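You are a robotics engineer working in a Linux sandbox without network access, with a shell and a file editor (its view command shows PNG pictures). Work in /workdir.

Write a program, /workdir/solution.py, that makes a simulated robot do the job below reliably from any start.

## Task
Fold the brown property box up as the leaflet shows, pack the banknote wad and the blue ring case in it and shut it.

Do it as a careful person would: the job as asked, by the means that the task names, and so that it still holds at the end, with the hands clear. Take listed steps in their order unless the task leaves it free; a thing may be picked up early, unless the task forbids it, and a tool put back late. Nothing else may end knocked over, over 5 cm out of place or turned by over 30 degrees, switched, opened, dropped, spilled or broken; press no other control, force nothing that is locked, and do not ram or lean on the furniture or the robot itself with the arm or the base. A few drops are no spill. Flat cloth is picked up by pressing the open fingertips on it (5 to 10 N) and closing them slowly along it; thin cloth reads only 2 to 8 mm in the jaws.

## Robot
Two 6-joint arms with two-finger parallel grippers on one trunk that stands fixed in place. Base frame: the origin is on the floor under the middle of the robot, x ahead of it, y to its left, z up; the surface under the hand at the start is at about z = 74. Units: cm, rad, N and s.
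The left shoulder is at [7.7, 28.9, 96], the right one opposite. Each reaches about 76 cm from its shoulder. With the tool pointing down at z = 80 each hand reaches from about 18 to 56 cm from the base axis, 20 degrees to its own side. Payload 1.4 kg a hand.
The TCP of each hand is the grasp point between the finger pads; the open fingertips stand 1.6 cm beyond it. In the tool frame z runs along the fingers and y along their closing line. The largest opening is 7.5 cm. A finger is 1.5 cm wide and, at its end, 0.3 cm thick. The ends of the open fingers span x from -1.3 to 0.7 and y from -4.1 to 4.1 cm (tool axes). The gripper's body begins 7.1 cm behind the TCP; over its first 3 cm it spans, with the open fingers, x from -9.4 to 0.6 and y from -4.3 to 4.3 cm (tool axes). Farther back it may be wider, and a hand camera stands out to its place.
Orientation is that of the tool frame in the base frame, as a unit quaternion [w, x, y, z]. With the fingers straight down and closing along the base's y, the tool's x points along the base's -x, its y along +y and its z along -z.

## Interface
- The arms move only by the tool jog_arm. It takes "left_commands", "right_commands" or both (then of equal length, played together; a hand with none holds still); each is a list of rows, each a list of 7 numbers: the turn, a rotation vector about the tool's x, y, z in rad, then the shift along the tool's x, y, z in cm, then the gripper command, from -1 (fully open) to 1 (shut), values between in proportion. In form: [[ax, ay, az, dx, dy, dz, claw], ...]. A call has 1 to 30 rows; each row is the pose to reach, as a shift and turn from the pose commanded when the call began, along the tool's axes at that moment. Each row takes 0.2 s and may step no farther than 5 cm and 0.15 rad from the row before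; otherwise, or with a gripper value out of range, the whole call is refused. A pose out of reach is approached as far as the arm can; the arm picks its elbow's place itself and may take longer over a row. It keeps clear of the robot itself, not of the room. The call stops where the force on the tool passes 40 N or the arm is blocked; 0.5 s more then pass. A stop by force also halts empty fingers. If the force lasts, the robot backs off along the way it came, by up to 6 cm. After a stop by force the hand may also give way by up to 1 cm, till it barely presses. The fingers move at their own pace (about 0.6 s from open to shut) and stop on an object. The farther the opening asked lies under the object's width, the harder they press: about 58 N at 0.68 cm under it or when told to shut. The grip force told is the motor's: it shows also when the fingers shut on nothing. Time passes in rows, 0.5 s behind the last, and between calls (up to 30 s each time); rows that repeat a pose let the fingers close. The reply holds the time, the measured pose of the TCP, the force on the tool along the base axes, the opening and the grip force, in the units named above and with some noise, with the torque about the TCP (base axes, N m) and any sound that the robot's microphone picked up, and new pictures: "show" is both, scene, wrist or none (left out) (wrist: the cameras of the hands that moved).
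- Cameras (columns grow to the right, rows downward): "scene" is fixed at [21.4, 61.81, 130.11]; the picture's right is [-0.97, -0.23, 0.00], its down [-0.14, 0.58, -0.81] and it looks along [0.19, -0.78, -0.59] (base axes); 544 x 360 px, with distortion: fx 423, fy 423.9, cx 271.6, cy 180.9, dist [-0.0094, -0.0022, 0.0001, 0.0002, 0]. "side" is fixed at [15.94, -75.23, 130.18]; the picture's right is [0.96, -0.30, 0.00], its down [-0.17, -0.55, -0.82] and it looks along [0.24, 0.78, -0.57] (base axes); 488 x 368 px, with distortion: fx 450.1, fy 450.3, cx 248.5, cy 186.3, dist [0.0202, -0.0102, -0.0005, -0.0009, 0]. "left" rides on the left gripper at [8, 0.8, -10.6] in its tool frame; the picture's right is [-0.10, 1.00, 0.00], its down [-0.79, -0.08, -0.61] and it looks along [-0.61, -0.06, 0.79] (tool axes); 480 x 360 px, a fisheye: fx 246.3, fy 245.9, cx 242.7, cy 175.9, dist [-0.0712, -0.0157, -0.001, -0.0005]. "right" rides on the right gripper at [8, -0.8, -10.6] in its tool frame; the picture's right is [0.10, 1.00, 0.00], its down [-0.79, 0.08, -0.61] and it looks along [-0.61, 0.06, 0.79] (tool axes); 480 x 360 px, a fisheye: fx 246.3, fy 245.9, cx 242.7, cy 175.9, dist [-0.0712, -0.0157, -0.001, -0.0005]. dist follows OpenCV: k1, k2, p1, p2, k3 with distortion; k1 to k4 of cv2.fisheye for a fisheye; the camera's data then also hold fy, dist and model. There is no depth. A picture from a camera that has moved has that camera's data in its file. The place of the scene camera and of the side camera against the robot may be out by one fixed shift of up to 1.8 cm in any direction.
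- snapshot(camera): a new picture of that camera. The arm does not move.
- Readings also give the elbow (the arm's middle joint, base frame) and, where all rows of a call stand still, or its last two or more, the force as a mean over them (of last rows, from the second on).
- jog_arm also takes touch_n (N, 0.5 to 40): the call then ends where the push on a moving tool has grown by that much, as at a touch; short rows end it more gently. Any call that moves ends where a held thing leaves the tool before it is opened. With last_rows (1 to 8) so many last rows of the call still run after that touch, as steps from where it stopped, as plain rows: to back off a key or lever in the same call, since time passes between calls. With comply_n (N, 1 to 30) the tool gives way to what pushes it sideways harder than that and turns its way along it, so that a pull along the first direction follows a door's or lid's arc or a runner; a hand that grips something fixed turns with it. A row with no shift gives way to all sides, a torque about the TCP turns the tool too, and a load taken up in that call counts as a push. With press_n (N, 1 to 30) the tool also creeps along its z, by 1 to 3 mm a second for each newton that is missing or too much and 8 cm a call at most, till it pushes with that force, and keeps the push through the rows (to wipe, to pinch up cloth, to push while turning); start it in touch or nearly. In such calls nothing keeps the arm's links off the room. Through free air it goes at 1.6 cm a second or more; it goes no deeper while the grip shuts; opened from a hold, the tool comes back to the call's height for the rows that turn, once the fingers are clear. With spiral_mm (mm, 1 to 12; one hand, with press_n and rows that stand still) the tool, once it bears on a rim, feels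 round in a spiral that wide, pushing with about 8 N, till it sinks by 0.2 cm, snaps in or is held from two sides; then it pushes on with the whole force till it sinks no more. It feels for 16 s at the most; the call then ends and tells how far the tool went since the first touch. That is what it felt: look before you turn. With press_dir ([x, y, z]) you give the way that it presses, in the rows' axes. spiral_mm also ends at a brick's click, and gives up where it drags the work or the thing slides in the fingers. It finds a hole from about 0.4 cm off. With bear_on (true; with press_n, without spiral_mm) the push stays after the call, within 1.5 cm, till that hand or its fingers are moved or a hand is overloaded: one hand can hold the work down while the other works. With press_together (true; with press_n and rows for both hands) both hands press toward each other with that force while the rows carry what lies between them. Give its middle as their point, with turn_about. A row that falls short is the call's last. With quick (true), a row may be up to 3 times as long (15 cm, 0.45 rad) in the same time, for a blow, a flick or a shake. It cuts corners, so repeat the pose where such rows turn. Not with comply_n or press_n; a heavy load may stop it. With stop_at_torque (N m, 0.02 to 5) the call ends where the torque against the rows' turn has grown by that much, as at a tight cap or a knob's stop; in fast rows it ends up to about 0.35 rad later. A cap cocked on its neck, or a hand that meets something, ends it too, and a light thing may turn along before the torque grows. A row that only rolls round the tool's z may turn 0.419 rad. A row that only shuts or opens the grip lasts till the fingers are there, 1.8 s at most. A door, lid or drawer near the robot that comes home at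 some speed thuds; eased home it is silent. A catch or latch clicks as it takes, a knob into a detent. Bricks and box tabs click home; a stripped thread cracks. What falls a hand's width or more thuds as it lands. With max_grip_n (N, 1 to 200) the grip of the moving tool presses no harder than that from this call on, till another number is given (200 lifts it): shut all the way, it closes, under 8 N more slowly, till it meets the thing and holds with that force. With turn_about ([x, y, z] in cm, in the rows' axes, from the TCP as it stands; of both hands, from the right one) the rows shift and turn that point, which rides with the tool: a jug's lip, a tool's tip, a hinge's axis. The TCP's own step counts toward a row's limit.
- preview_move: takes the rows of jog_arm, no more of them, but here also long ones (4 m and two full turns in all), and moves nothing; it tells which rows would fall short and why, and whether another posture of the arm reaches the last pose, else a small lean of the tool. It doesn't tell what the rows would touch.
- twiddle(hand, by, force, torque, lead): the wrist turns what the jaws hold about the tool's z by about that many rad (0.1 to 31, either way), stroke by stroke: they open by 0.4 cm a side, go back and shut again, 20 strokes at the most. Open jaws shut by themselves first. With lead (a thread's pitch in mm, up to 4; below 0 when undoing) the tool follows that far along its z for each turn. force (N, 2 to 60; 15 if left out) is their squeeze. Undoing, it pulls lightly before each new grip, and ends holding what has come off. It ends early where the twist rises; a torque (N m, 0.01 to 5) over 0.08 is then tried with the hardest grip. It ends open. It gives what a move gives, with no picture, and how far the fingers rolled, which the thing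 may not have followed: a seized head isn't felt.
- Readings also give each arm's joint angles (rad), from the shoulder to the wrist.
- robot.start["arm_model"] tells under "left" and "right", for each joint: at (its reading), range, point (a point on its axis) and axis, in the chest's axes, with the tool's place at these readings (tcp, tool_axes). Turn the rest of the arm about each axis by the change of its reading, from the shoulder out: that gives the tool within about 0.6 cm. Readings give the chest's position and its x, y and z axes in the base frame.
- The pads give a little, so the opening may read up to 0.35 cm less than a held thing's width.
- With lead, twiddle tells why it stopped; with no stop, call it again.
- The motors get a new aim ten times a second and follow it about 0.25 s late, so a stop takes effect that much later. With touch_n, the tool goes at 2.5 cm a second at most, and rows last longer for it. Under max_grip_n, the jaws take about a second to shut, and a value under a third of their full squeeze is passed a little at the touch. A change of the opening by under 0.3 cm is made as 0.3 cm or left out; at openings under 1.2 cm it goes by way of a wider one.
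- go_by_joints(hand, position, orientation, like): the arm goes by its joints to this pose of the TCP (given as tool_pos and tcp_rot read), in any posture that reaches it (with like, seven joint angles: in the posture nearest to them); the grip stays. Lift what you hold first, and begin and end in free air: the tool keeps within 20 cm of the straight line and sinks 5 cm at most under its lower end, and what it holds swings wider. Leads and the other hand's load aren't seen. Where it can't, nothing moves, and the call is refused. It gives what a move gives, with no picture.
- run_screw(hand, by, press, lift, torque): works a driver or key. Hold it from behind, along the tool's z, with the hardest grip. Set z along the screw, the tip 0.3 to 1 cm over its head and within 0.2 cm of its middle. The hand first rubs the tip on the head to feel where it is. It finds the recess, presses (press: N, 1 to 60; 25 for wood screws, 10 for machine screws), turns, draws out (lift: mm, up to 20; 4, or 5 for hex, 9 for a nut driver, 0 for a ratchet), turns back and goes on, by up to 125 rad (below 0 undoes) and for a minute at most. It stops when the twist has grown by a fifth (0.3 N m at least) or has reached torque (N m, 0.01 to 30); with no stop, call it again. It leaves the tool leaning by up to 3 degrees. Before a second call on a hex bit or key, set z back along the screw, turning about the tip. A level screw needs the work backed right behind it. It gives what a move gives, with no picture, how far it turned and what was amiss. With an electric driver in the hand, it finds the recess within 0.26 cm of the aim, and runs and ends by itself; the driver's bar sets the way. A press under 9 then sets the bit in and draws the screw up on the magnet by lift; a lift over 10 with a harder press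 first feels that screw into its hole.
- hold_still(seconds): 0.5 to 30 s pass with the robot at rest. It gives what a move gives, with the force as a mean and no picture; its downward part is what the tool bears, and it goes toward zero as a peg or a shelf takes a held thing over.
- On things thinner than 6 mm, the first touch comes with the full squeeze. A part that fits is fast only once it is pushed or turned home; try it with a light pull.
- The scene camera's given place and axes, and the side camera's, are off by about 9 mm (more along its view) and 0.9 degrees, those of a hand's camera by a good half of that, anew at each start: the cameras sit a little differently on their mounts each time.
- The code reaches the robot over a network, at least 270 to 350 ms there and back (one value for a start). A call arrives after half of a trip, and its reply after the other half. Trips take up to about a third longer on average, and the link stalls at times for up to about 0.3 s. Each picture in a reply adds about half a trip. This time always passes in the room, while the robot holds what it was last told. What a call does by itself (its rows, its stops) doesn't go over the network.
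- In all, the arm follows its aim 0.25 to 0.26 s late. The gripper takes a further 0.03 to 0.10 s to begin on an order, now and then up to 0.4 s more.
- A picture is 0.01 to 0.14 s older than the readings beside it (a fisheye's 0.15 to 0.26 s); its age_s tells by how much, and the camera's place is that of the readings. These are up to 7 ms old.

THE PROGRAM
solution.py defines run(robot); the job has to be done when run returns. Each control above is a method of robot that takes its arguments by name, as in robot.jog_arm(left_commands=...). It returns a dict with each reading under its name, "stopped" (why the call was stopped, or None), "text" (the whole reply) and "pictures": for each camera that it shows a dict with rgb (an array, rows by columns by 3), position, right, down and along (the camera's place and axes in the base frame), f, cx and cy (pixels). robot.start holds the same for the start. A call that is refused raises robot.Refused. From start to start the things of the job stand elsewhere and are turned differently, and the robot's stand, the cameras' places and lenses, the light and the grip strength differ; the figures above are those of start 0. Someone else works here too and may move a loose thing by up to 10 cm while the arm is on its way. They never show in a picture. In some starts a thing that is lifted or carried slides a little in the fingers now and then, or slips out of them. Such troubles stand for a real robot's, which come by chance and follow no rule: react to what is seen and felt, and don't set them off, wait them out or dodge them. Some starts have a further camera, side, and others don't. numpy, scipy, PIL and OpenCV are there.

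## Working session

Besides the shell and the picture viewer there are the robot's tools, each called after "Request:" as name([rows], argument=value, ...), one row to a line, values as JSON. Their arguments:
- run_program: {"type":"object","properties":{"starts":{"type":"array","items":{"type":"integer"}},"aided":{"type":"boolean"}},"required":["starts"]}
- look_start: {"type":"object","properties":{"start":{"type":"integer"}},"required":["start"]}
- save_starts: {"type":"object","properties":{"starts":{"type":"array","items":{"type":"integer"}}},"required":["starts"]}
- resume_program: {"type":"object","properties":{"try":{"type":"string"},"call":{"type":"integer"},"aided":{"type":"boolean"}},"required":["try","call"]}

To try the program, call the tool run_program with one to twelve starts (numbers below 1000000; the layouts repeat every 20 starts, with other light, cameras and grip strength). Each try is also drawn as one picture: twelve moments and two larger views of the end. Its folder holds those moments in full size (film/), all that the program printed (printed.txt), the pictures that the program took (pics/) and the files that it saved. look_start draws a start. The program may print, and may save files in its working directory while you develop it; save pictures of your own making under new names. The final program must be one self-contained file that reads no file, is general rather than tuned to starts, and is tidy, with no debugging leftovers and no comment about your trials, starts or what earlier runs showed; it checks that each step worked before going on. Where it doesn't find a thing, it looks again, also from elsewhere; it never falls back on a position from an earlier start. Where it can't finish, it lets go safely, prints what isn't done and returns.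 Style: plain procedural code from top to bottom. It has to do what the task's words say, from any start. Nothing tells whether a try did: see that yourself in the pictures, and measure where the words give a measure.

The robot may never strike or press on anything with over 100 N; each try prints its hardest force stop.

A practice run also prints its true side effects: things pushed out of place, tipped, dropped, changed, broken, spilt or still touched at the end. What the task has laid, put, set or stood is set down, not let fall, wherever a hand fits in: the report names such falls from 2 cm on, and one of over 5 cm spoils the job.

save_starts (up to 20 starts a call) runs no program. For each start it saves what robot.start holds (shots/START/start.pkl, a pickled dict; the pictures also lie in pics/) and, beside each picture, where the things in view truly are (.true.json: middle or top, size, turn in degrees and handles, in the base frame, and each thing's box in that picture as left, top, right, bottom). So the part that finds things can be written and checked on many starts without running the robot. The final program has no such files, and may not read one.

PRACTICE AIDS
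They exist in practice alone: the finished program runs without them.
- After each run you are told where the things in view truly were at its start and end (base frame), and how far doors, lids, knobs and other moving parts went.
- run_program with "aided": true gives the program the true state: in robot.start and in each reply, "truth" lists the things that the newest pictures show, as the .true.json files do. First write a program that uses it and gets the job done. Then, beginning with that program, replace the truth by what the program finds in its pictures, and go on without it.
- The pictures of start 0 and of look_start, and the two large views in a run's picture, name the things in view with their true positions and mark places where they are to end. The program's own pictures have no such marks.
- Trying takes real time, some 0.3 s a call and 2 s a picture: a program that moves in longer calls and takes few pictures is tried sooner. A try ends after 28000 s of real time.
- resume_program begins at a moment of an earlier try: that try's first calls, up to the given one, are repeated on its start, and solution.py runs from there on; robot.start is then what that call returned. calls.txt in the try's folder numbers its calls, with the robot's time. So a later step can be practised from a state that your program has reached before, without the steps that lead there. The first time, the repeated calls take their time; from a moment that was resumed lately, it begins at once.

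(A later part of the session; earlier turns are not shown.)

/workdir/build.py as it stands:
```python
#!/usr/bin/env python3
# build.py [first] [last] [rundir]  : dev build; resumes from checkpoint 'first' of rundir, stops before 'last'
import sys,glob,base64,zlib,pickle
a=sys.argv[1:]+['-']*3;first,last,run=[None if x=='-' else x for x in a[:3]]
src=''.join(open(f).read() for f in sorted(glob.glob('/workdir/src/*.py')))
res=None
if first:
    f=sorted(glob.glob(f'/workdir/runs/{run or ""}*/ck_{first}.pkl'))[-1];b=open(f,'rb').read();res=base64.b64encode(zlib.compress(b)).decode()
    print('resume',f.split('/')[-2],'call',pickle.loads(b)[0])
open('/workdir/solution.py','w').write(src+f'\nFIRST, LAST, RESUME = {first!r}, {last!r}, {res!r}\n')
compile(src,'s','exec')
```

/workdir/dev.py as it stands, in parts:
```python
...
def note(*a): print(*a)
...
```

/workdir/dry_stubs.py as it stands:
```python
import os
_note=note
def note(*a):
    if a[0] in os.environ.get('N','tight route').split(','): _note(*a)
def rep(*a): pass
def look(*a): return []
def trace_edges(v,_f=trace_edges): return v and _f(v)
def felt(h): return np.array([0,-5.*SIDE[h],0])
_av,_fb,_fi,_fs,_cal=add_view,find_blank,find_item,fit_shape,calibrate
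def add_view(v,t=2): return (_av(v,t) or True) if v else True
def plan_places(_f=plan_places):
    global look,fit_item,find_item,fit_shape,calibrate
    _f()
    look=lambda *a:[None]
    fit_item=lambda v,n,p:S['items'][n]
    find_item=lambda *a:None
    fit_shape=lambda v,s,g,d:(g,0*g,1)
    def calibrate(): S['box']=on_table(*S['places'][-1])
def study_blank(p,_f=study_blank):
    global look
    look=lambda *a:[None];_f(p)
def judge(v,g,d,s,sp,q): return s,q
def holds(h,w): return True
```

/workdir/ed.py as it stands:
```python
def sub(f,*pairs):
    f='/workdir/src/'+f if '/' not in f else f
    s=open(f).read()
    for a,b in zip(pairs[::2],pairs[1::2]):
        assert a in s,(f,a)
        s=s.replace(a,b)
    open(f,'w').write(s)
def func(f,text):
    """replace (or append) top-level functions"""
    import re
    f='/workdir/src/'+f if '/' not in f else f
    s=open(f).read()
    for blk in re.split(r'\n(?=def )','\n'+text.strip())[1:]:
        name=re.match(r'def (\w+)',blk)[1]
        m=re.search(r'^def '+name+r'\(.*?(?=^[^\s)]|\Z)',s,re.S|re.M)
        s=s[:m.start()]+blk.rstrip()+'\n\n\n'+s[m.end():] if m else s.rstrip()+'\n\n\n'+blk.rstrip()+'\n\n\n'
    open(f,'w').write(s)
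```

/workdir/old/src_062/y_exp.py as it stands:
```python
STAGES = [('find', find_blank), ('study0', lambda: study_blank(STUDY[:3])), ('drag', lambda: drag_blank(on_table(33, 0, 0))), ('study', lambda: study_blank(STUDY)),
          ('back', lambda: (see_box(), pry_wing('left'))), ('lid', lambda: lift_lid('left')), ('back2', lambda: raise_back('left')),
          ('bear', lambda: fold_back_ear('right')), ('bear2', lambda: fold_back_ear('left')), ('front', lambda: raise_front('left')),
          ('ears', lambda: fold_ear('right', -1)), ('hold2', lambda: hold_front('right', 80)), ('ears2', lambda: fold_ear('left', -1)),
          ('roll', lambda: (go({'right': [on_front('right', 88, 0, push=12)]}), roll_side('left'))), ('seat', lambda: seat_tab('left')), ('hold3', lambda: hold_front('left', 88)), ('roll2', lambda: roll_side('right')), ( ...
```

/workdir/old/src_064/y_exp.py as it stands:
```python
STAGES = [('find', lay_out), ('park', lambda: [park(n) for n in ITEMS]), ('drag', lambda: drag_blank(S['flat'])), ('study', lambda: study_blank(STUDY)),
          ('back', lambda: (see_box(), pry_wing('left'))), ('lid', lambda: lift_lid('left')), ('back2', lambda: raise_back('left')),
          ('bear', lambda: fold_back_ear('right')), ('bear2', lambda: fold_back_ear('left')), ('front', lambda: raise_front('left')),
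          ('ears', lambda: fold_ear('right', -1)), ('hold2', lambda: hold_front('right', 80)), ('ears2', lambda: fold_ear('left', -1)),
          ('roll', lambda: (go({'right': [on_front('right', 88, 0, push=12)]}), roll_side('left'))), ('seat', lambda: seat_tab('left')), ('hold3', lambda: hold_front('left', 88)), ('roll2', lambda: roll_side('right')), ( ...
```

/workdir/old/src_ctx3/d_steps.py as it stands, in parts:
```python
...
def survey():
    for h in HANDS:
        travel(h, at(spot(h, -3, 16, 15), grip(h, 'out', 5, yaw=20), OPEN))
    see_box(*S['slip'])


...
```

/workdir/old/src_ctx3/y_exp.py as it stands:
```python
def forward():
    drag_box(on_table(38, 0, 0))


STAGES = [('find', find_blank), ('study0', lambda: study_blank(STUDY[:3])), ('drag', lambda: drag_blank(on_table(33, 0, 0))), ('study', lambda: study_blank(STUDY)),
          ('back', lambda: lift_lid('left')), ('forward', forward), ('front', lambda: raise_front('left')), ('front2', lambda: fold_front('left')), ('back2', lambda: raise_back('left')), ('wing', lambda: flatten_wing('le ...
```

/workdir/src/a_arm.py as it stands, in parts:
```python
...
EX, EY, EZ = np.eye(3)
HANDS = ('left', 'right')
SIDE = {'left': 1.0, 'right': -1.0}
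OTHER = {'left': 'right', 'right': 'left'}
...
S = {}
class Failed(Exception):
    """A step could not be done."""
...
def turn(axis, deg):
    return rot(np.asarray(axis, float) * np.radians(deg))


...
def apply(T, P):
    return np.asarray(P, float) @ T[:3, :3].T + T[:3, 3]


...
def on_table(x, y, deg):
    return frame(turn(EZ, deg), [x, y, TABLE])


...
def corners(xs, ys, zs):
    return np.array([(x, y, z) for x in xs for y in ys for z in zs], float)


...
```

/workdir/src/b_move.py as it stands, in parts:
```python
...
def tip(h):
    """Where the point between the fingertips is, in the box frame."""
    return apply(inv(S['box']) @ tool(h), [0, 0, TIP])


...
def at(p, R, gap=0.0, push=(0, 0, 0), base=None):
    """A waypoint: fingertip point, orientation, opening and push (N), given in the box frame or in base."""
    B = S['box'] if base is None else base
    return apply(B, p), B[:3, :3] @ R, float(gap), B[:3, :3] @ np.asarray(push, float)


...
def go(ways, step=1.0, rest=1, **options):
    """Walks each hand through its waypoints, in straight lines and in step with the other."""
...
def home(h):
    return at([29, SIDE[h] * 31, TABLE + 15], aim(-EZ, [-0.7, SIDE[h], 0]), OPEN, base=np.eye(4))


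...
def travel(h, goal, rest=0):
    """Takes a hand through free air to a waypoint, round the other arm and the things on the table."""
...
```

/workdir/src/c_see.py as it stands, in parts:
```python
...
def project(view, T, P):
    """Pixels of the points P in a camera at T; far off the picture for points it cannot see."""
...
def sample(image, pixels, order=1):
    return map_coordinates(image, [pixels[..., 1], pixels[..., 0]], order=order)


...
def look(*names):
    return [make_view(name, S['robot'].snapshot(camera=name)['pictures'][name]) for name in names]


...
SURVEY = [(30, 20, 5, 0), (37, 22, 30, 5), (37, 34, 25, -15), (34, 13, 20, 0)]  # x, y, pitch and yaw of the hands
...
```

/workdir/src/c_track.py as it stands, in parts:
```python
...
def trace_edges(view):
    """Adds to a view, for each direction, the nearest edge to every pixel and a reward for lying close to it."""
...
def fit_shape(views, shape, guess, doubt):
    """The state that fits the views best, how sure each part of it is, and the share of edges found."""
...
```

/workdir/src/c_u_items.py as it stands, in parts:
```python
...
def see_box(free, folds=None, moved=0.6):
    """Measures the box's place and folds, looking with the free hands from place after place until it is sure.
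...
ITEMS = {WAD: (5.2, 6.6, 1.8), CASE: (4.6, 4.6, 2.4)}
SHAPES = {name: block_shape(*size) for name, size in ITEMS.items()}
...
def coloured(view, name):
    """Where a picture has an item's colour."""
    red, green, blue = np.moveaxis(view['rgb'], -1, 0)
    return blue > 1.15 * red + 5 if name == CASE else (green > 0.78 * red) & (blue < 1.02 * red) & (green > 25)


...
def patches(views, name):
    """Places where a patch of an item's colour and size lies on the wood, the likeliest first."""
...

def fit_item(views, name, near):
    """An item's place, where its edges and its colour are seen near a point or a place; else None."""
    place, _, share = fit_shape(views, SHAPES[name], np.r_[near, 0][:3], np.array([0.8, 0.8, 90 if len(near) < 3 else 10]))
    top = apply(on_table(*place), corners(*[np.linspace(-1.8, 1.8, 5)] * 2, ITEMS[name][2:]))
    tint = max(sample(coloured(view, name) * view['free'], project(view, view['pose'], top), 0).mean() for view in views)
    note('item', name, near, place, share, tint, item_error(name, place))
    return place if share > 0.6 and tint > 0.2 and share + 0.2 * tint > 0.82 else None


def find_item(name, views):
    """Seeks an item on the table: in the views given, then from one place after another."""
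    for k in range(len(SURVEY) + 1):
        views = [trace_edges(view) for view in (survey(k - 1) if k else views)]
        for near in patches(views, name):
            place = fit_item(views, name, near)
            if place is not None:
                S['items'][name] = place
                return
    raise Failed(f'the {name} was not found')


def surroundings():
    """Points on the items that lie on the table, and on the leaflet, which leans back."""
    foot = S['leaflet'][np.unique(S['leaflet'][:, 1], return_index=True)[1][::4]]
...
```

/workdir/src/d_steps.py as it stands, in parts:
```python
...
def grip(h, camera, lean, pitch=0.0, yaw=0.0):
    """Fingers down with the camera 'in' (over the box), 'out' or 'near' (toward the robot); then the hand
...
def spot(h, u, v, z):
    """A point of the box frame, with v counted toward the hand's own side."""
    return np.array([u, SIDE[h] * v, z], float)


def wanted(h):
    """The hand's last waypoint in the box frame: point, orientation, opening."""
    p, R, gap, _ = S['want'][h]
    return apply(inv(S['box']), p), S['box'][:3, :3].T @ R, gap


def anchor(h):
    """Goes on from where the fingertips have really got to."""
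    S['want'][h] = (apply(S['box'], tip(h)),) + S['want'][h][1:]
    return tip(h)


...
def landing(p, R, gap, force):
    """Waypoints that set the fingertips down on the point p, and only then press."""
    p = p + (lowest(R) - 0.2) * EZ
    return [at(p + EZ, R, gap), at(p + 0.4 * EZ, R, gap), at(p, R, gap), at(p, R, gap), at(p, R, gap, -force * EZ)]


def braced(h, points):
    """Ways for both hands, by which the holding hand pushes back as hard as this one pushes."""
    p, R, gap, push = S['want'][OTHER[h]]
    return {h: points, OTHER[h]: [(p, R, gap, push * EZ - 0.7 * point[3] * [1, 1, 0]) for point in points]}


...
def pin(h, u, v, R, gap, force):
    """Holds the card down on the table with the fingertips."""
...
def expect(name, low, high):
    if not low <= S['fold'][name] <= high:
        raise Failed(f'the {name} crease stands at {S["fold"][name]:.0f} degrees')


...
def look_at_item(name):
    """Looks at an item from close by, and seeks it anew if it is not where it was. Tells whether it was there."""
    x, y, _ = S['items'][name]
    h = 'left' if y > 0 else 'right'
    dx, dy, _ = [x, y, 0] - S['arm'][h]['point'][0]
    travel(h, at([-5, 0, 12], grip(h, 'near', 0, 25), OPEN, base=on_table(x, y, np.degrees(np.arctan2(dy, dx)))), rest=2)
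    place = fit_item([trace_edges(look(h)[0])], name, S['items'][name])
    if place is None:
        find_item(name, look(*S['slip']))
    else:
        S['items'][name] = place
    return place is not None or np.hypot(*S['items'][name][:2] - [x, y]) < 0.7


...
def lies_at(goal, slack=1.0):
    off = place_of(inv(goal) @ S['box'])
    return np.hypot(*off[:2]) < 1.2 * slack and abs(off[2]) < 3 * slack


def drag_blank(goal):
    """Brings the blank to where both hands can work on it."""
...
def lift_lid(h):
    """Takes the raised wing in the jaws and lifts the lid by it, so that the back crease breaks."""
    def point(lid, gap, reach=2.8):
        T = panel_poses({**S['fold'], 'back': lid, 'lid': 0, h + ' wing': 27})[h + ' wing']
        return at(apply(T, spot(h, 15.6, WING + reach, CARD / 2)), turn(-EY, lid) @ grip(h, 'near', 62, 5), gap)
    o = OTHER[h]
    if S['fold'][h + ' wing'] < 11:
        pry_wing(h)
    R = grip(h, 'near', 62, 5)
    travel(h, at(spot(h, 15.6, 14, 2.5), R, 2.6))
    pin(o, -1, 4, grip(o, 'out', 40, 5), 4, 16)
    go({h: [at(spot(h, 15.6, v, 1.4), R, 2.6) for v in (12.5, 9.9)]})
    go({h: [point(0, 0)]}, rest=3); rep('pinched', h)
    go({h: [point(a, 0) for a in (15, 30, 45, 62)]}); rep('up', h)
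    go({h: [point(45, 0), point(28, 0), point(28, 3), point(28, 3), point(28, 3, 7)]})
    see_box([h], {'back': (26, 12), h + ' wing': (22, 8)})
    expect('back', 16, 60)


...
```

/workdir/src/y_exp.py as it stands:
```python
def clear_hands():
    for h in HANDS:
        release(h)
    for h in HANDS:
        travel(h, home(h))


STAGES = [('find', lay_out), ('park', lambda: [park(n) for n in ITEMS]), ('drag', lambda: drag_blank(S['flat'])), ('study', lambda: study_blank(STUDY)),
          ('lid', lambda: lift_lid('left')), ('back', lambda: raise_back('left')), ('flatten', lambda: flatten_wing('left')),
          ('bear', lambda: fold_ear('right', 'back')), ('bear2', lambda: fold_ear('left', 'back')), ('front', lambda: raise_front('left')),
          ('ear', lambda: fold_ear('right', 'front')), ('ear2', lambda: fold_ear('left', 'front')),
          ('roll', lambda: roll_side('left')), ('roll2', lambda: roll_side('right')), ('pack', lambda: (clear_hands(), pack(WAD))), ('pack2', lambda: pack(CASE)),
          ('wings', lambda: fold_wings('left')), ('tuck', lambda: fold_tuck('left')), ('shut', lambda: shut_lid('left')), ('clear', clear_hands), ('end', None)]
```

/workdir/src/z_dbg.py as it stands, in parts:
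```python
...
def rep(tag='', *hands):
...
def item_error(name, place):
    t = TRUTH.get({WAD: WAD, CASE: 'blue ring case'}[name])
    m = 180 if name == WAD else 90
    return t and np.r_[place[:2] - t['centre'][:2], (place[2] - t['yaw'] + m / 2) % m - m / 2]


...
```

```bash
cd /workdir && for d in runs/06[2-8]*; do echo "$d $(stat -c %y $d/out.txt | cut -c12-19) $(ls $d | head -20 | tr '\n' ' ') $(tail -1 $d/calls.txt | cut -c1-60)"; done; ls -la --time-style=full-iso runs/065_start2/ck_* runs/065_start13/ck_* runs/068*/ck_* | cut -c30-
```

```text
runs/062_start13 07:31:45 calls.txt ck_end.pkl ck_shut.pkl film film.png log.pkl out.txt pics printed.txt solution.py  400 773.4 s snapshot
runs/063_start15 07:39:52 ck_find.pkl film film.png log.pkl out.txt pics printed.txt solution.py  
runs/063_start2 07:39:52 ck_find.pkl film film.png log.pkl out.txt pics printed.txt solution.py  
runs/063_start5 07:39:52 ck_find.pkl film film.png log.pkl out.txt pics printed.txt solution.py  
runs/064_start15 07:45:42 calls.txt ck_back.pkl ck_drag.pkl ck_find.pkl ck_park.pkl ck_study.pkl film film.png log.pkl out.txt pics printed.txt solution.py  83 181.7 s snapshot
runs/064_start2 07:44:19 calls.txt ck_find.pkl ck_park.pkl film film.png log.pkl out.txt pics printed.txt solution.py  43 81.0 s snapshot
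runs/064_start5 07:45:49 calls.txt ck_back.pkl ck_drag.pkl ck_find.pkl ck_park.pkl ck_study.pkl film film.png log.pkl out.txt pics printed.txt solution.py  96 200.8 s snapshot
runs/065_start13 07:54:52 calls.txt ck_find.pkl ck_park.pkl film film.png log.pkl out.txt pics printed.txt solution.py  37 72.6 s jog_arm
runs/065_start2 07:59:55 calls.txt ck_drag.pkl ck_find.pkl ck_lid.pkl ck_park.pkl ck_study.pkl film film.png log.pkl out.txt pics printed.txt solution.py  167 353.8 s snapshot
runs/066_start2 08:04:58 calls.txt ck_lid.pkl film film.png log.pkl out.txt pics printed.txt solution.py  121 250.2 s jog_arm
runs/067_start2 08:19:11 calls.txt ck_end.pkl ck_lid.pkl film film.png log.pkl out.txt pics printed.txt solution.py  347 758.5 s jog_arm
runs/068_start2 08:36:33 calls.txt ck_end.pkl ck_lid.pkl film film.png log.pkl out.txt pics printed.txt solution.py  424 990.5 s jog_arm
668 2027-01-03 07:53:58.856358429 +0000 runs/065_start13/ck_find.pkl
064 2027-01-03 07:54:36.569100108 +0000 runs/065_start13/ck_park.pkl
108 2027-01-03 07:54:56.171237347 +0000 runs/065_start2/ck_drag.pkl
204 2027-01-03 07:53:58.929101799 +0000 runs/065_start2/ck_find.pkl
298 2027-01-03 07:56:28.429095085 +0000 runs/065_start2/ck_lid.pkl
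109 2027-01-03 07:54:33.465269478 +0000 runs/065_start2/ck_park.pkl
547 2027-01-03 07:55:42.730316905 +0000 runs/065_start2/ck_study.pkl
454 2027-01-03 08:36:33.139120220 +0000 runs/068_start2/ck_end.pkl
298 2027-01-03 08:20:03.949031515 +0000 runs/068_start2/ck_lid.pkltail: cannot open 'runs/063_start15/calls.txt' for reading: No such file or directory
tail: cannot open 'runs/063_start2/calls.txt' for reading: No such file or directory
tail: cannot open 'runs/063_start5/calls.txt' for reading: No such file or directory
```

```bash
cd /workdir && rm src/y_trial.py
cat > _e.py <<'E'
import ed
ed.func('d_steps.py', '''
def catch_edge(h, R, gap, edge, inward):
    """Sets the fingertips on the table and brings them up against an edge of the card."""
    outside = edge - 1.1 * inward
    travel(h, at(outside + 2.5 * EZ, R, gap))
    go({h: landing(outside, R, gap, 3)})
    p = anchor(h)
    go({h: [at(p, R, gap, -EZ), at(p + 0.8 * inward, R, gap, 2 * inward - EZ)]}, step=0.3)
    for push in (3, 6):
        if np.linalg.norm(anchor(h) - edge) > 2:
            break
        go(braced(h, [at(tip(h), R, gap, push * inward - 2 * EZ)]))
    return anchor(h)


def lift_edge(h, gap, leans, force):
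    """Pushes on the edge of a wing, toward its crease, and carries it up by friction. Gives the angle reached."""
    inward, R = spot(h, 0, -1, 0), grip(h, 'near', leans[0], 20)
    edge = spot(h, 15.7, 12, 0) + gap / 2 * R @ inward
    start, reached = catch_edge(h, R, gap, edge, inward), 0
    for angles in ((0.3, 1, 4, 7), (9.5,), (12,), (15,), (18,), (22,), (27,), (32,), (37,)):
        way = []
        for a in angles:
            Q, R = turn(SIDE[h] * EX, a), grip(h, 'near', np.interp(a, [0, 1, 7], leans), 20)
            lift = np.interp(a, [0, 1, 7, 17], [-1.5, 0, 1.1, 3.2])
            way.append(at(start + 4.2 * (inward - Q @ inward), R, gap, Q @ (np.interp(a, [4, 15], [6, force]) * inward + lift * EZ)))
        go({h: way}, step=0.15); rep(f'f pry {a} {tip(h) - wanted(h)[0]}')
        if (tip(h) - wanted(h)[0]) @ inward > 0.9:
            break
        reached = a
    rep(f'pry {start - edge} {reached}')
    go(braced(h, [at(tip(h), R, gap), at(edge - 2 * inward + 3 * EZ, R, gap)]))
    return reached


def pry_wing(h):
    """Bends a wing of the lid up off the table: with the pad of one finger, or else with the shut fingertips."""
    o = OTHER[h]
    if not lies_at(S['flat'], 2):
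        drag_blank(S['flat'])
    travel(h, home(h))
    pin(o, 14.5, 4, grip(o, 'out', 40, 10), 6, 18)
    see_box([h])
    if not lies_at(S['flat'], 2):
        raise Failed('the flat box has moved')
    for force, (gap, leans) in product((8, 10), ((7, (3, 3, 3)), (0, (-3, 8, 12)))):
        if lift_edge(h, gap, leans, force) > 30:
            break
    see_box([h], {h + ' wing': (15, 12)})
    expect(h + ' wing', 9, 60)
''')
ed.sub('d_steps.py', "if S['fold'][h + ' wing'] < 11:", "if S['fold'][h + ' wing'] < 9:")
ed.sub('d_steps.py', "        find_item(name, look(*S['slip']))\n", "        find_item(name)\n")
ed.func('c_u_items.py', '''
def fit_item(views, name, near):
    """How well an item's edges and colour are seen near a point or a place (about 1 at best), and its place."""
    place, _, share = fit_shape(views, SHAPES[name], np.r_[near, 0][:3], np.array([0.8, 0.8, 90 if len(near) < 3 else 10]))
    top = apply(on_table(*place), corners(*[np.linspace(-1.8, 1.8, 5)] * 2, ITEMS[name][2:]))
    tint = max(sample(coloured(view, name) * view['free'], project(view, view['pose'], top), 0).mean() for view in views)
    note('item', name, near, place, share, tint, item_error(name, place))
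    return (share + 0.2 * tint) * (tint > 0.2), place


def find_item(name, views=()):
    """Seeks an item on the table: in the views given, then from one place after another."""
    views = [trace_edges(view) for view in views]
    for k in range(len(SURVEY) + 1):
        if k:
            views = views[-2:] + [trace_edges(view) for view in sorted(survey(k - 1), key=lambda view: view['name'] in HANDS)]
        fits = [fit_item(views, name, near) for near in patches(views, name)]
        score, place = max(fits, key=lambda fit: fit[0], default=(0, None))
        if score > 0.92 - 0.02 * k:
            S['items'][name] = place
            return
    raise Failed(f'the {name} was not found')
''')
ed.sub('d_steps.py', '''    place = fit_item([trace_edges(look(h)[0])], name, S['items'][name])
    if place is None:
        find_item(name)
    else:
        S['items'][name] = place
    return place is not None or np.hypot(*S['items'][name][:2] - [x, y]) < 0.7
''', '''    score, place = fit_item([trace_edges(look(h)[0])], name, S['items'][name])
    if score > 0.82:
        S['items'][name] = place
        return True
    find_item(name)
    return np.hypot(*S['items'][name][:2] - [x, y]) < 0.7
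''')
E
python3 _e.py; grep -h item runs/06[45]*/out.txt | cut -c1-150
```

```text
[10] item banknote wad [37.5 12. ] [37.39 12.29  7.47] 0.94 1.0 [-0.51 -0.01 -0.53]
[10] item ring case [ 36.5 -39.5] [ 36.4  -39.99   6.48] 0.91 0.96 [-0.5  -0.09 -1.52]
[26] item banknote wad [37.39 12.29  7.47] [37.46 12.34  7.12] 0.77 0.52 [-0.44  0.04 -0.88]
[35] item banknote wad [68. 60.] [67.99 60.02 -5.61] 0.05 0.4 [22.49 20.82 83.39]
[35] item banknote wad [54. 54.] [ 53.2   53.28 -63.4 ] 0.44 1.0 [ 7.7  14.08 25.6 ]
[35] item banknote wad [46. 39.] [45.06 39.51 90.3 ] 0.84 0.84 [-0.44  0.31 -0.7 ]
[10] item banknote wad [59.5 13. ] [ 58.71  12.48 -10.14] 0.8 1.0 [ 0.61 -0.72 -0.14]
[10] item ring case [ 56.  -44.5] [ 56.82 -45.26 -22.52] 0.76 0.8 [ 0.92 -1.06 -3.52]
[22] item banknote wad [ 58.71  12.48 -10.14] [57.75 12.85 82.37] 0.71 0.2 [ -0.35  -0.35 -87.63]
[22] item banknote wad [61.5 13.5] [60.97 12.69 -5.85] 0.57 0.64 [ 2.87 -0.51  4.15]
[24] item banknote wad [60.97 12.69 -5.85] [60.98 12.99 80.29] 0.53 0.0 [  2.88  -0.21 -89.71]
[24] item banknote wad [ 70. -70.] [ 70. -70.   0.] 0.0 0.16 [ 11.9 -83.2  10. ]
[24] item banknote wad [73.  19.5] [ 73.55  18.84 -78.85] 0.42 1.0 [ 15.45   5.64 -68.85]
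[24] item banknote wad [61.5  3.5] [61.39  3.4   1.53] 0.61 0.6 [ 3.29 -9.8  11.53]
[26] item banknote wad [61.39  3.4   1.53] [61.07  2.96 45.78] 0.45 0.0 [  2.97 -10.24  55.78]
[26] item banknote wad [58.5 11.5] [58.13 11.41 -8.8 ] 0.62 1.0 [ 0.03 -1.79  1.2 ]
[28] item banknote wad [58.13 11.41 -8.8 ] [ 57.93   9.78 -10.47] 0.61 0.24 [-0.17 -3.42 -0.47]
[28] item banknote wad [61. 13.] [ 60.63  12.99 -83.13] 0.56 0.8 [  2.53  -0.21 -73.13]
[30] item banknote wad [ 60.63  12.99 -83.13] [59.41 12.91 74.34] 0.61 0.24 [ 1.31 -0.29 84.34]
[30] item banknote wad [61.5  3. ] [61.35  2.91  3.99] 0.53 0.44 [  3.25 -10.29  13.99]
[30] item banknote wad [73. 19.] [ 73.45  18.52 -76.51] 0.34 1.0 [ 15.35   5.32 -66.51]
[30] item banknote wad [52.5  3.5] [51.4   3.13 -3.25] 0.38 0.36 [ -6.7  -10.07   6.75]
[36] item banknote wad [58.5 12. ] [58.41 12.3  -9.66] 0.91 1.0 [ 0.31 -0.9   0.34]
[38] item banknote wad [58.41 12.3  -9.66] [58.16 13.43 80.52] 0.73 0.48 [  0.06   0.23 -89.48]
[43] item banknote wad [58.16 13.43 80.52] [57.71 13.75 80.49] 0.69 0.44 [ -0.49   0.25 -89.51]
[43] item banknote wad [61.  13.5] [ 60.5   13.82 -31.95] 0.54 0.64 [  2.3    0.32 -21.95]
[10] item banknote wad [34. 27.] [ 33.87  26.18 -62.79] 0.88 0.88 [-0.03 -0.72  0.21]
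[10] item ring case [ 40.5 -33. ] [ 40.46 -33.68  -1.89] 0.84 1.0 [-0.54 -0.48  2.11]
[26] item banknote wad [ 33.87  26.18 -62.79] [ 33.85  26.4  -63.43] 0.79 0.68 [-0.05 -0.5  -0.43]
[35] item banknote wad [64. 59.] [ 64.13  59.06 -29.76] 0.04 0.24 [19.03 18.96 60.24]
[35] item banknote wad [34.  33.5] [34.77 34.14 83.69] 0.23 0.16 [-10.33  -5.96  -6.31]
[35] item banknote wad [44. 39.] [45.03 39.69 89.48] 0.81 0.36 [-0.07 -0.41 -0.52]
[41] item banknote wad [44.5 39.5] [ 44.99  39.52 -90.6 ] 0.91 1.0 [-0.11 -0.58 -0.6 ]
[44] item ring case [ 40.46 -33.68  -1.89] [ 40.45 -34.09 -16.06] 0.59 0.92 [ -0.55  -0.89 -12.06]
[53] item ring case [ 45.  -39.5] [ 45.36 -39.46  13.62] 0.62 1.0 [-0.24 -0.66  4.62]
[10] item banknote wad [45.  26.5] [44.32 26.68 91.12] 0.98 1.0 [-0.48 -1.12 -0.88]
[10] item ring case [ 43.  -29.5] [ 43.37 -29.71  -4.46] 0.89 1.0 [-0.53 -1.01  0.54]
[26] item banknote wad [44.32 26.68 91.12] [44.19 26.86 91.56] 0.81 0.76 [-0.61 -0.94 -0.44]
[32] item banknote wad [44.19 26.86 91.56] [42.7  27.75 86.03] 0.51 0.0 [ 3.2  -4.65 -4.97]
[36] item banknote wad [ 29. -24.] [ 27.98 -21.93 -81.25] 0.63 1.0 [-11.52 -54.33   7.75]
play:318 < swing:362 < travel:449 < look_at_item:1211 < pick:1223 < park:1256 < <lambda>:1729 Failed('a move was cut short')
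[10] item banknote wad [58.5 12.5] [58.18 12.53 -9.28] 0.98 1.0 [ 0.08 -0.67  0.72]
[10] item ring case [ 55.5 -44. ] [ 55.95 -44.65 -20.51] 0.97 0.88 [ 0.05 -0.45 -1.51]
[22] item banknote wad [58.18 12.53 -9.28] [ 58.32  12.6  -10.27] 0.86 0.8 [ 0.22 -0.6  -0.27]
[32] item banknote wad [ 45.   39.5 -45. ] [ 44.98  39.49 -45.61] 0.79 0.64 [ 0.38 -0.51 -1.61]
```

```bash
cd /workdir && export OMP_NUM_THREADS=1 OPENBLAS_NUM_THREADS=1; ./dry.py 15,16 back; N=item ./dry.py 0,1,2,3,4,5,6,7,8,9,10,11,12,13,14,15,16,17,18,19 park | grep -e item -e Fail | sed 's/\[[^]]*\]//;s/\[[^]]*\]//;s/\[[^]]*\]//' | awk '{printf "%s | ", $0} END {print ""}' | sed 's/item //g;s/banknote //g;s/ring //g;s/  */ /g'
```

```text
room*10,arm,slab,table,hand,box,things
== 15 moves,rows [11, 125]
look_at_item:1214 < pick:1225 < park:1258 < <lambda>:1743 ValueError('too many values to unpack (expected 2)')
== 16 moves,rows [8, 94]
look_at_item:1214 < pick:1225 < park:1258 < <lambda>:1743 ValueError('too many values to unpack (expected 2)')
 wad 0.97 1.0 None | wad 0.32 1.0 None | wad 0.57 0.8 None | case 0.93 0.96 None | wad 0.75 1.0 None | wad 0.29 1.0 None | wad 0.35 0.72 None | case 0.81 0.88 None | wad 0.95 1.0 None | wad 0.41 1.0 None | wad 0.49 1.0 None | case 0.94 0.92 None | wad 0.97 1.0 None | wad 0.49 1.0 None | wad 0.6 1.0 None | case 0.92 0.96 None | wad 0.97 1.0 None | wad 0.4 1.0 None | wad 0.52 1.0 None | case 0.77 0.88 None | wad 0.92 0.84 None | wad 0.63 0.76 None | wad 0.69 0.88 None | case 0.83 0.96 None | wad 0.91 1.0 None | wad 0.58 1.0 None | wad 0.43 0.92 None | case 0.81 0.76 None | wad 0.95 1.0 None | wad 0.38 0.72 None | wad 0.56 0.52 None | case 0.81 0.8 None | wad 0.97 1.0 None | wad 0.59 0.52 None | wad 0.57 0.56 None | case 0.91 0.88 None | wad 0.95 1.0 None | wad 0.53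 0.68 None | wad 0.53 0.88 None | case 0.78 0.64 None | case 0.81 0.76 None | wad 0.95 1.0 None | wad 0.5 0.6 None | wad 0.28 1.0 None | case 0.88 0.8 None | wad 0.95 1.0 None | wad 0.39 0.64 None | wad 0.61 0.88 None | case 0.74 0.96 None | case 0.56 1.0 None | wad 0.95 1.0 None | wad 0.58 0.92 None | wad 0.53 1.0 None | case 0.88 0.96 None | wad 0.92 1.0 None | wad 0.35 0.76 None | wad 0.43 1.0 None | case 0.68 1.0 None | case 0.77 0.96 None | wad 0.97 1.0 None | wad 0.39 1.0 None | wad 0.35 1.0 None | case 0.93 0.92 None | wad 0.96 1.0 None | wad 0.4 0.96 None | wad 0.53 0.88 None | case 0.9 1.0 None | wad 0.96 1.0 None | wad 0.56 1.0 None | wad 0.7 0.76 None | case 0.94 0.76 None | wad 0.97 1.0 None | wad 0.46 1.0 None | wad 0.51 1.0 None | case 0.92 0.84 None | wad 0.44 0.6 None | wad 0.96 1.0 None | wad 0.54 0.88 None | case 0.9 1.0 None | wad 0.96 1.0 None | wad 0.36 1.0 None | wad 0.49 0.76 None | case 0.92 0.92 None | 
```

```bash
cd /workdir && export OMP_NUM_THREADS=1 OPENBLAS_NUM_THREADS=1; sed -i "s/fit_item=lambda v,n,p:S\['items'\]\[n\]/fit_item=lambda v,n,p:(1,S['items'][n])/" dry_stubs.py; ./dry.py 15,16; ./build.py
```

```text
room*10,arm,slab,table,hand,box,things
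== 15 moves,rows [300, 2821]
 TypeError("'NoneType' object is not callable")
== 16 moves,rows [305, 2818]
 TypeError("'NoneType' object is not callable")
```

```bash
cd /workdir && sed -i "s/('end', None)/('end', lambda: None)/" src/y_exp.py && ./build.py
```

```text
(no output)
```

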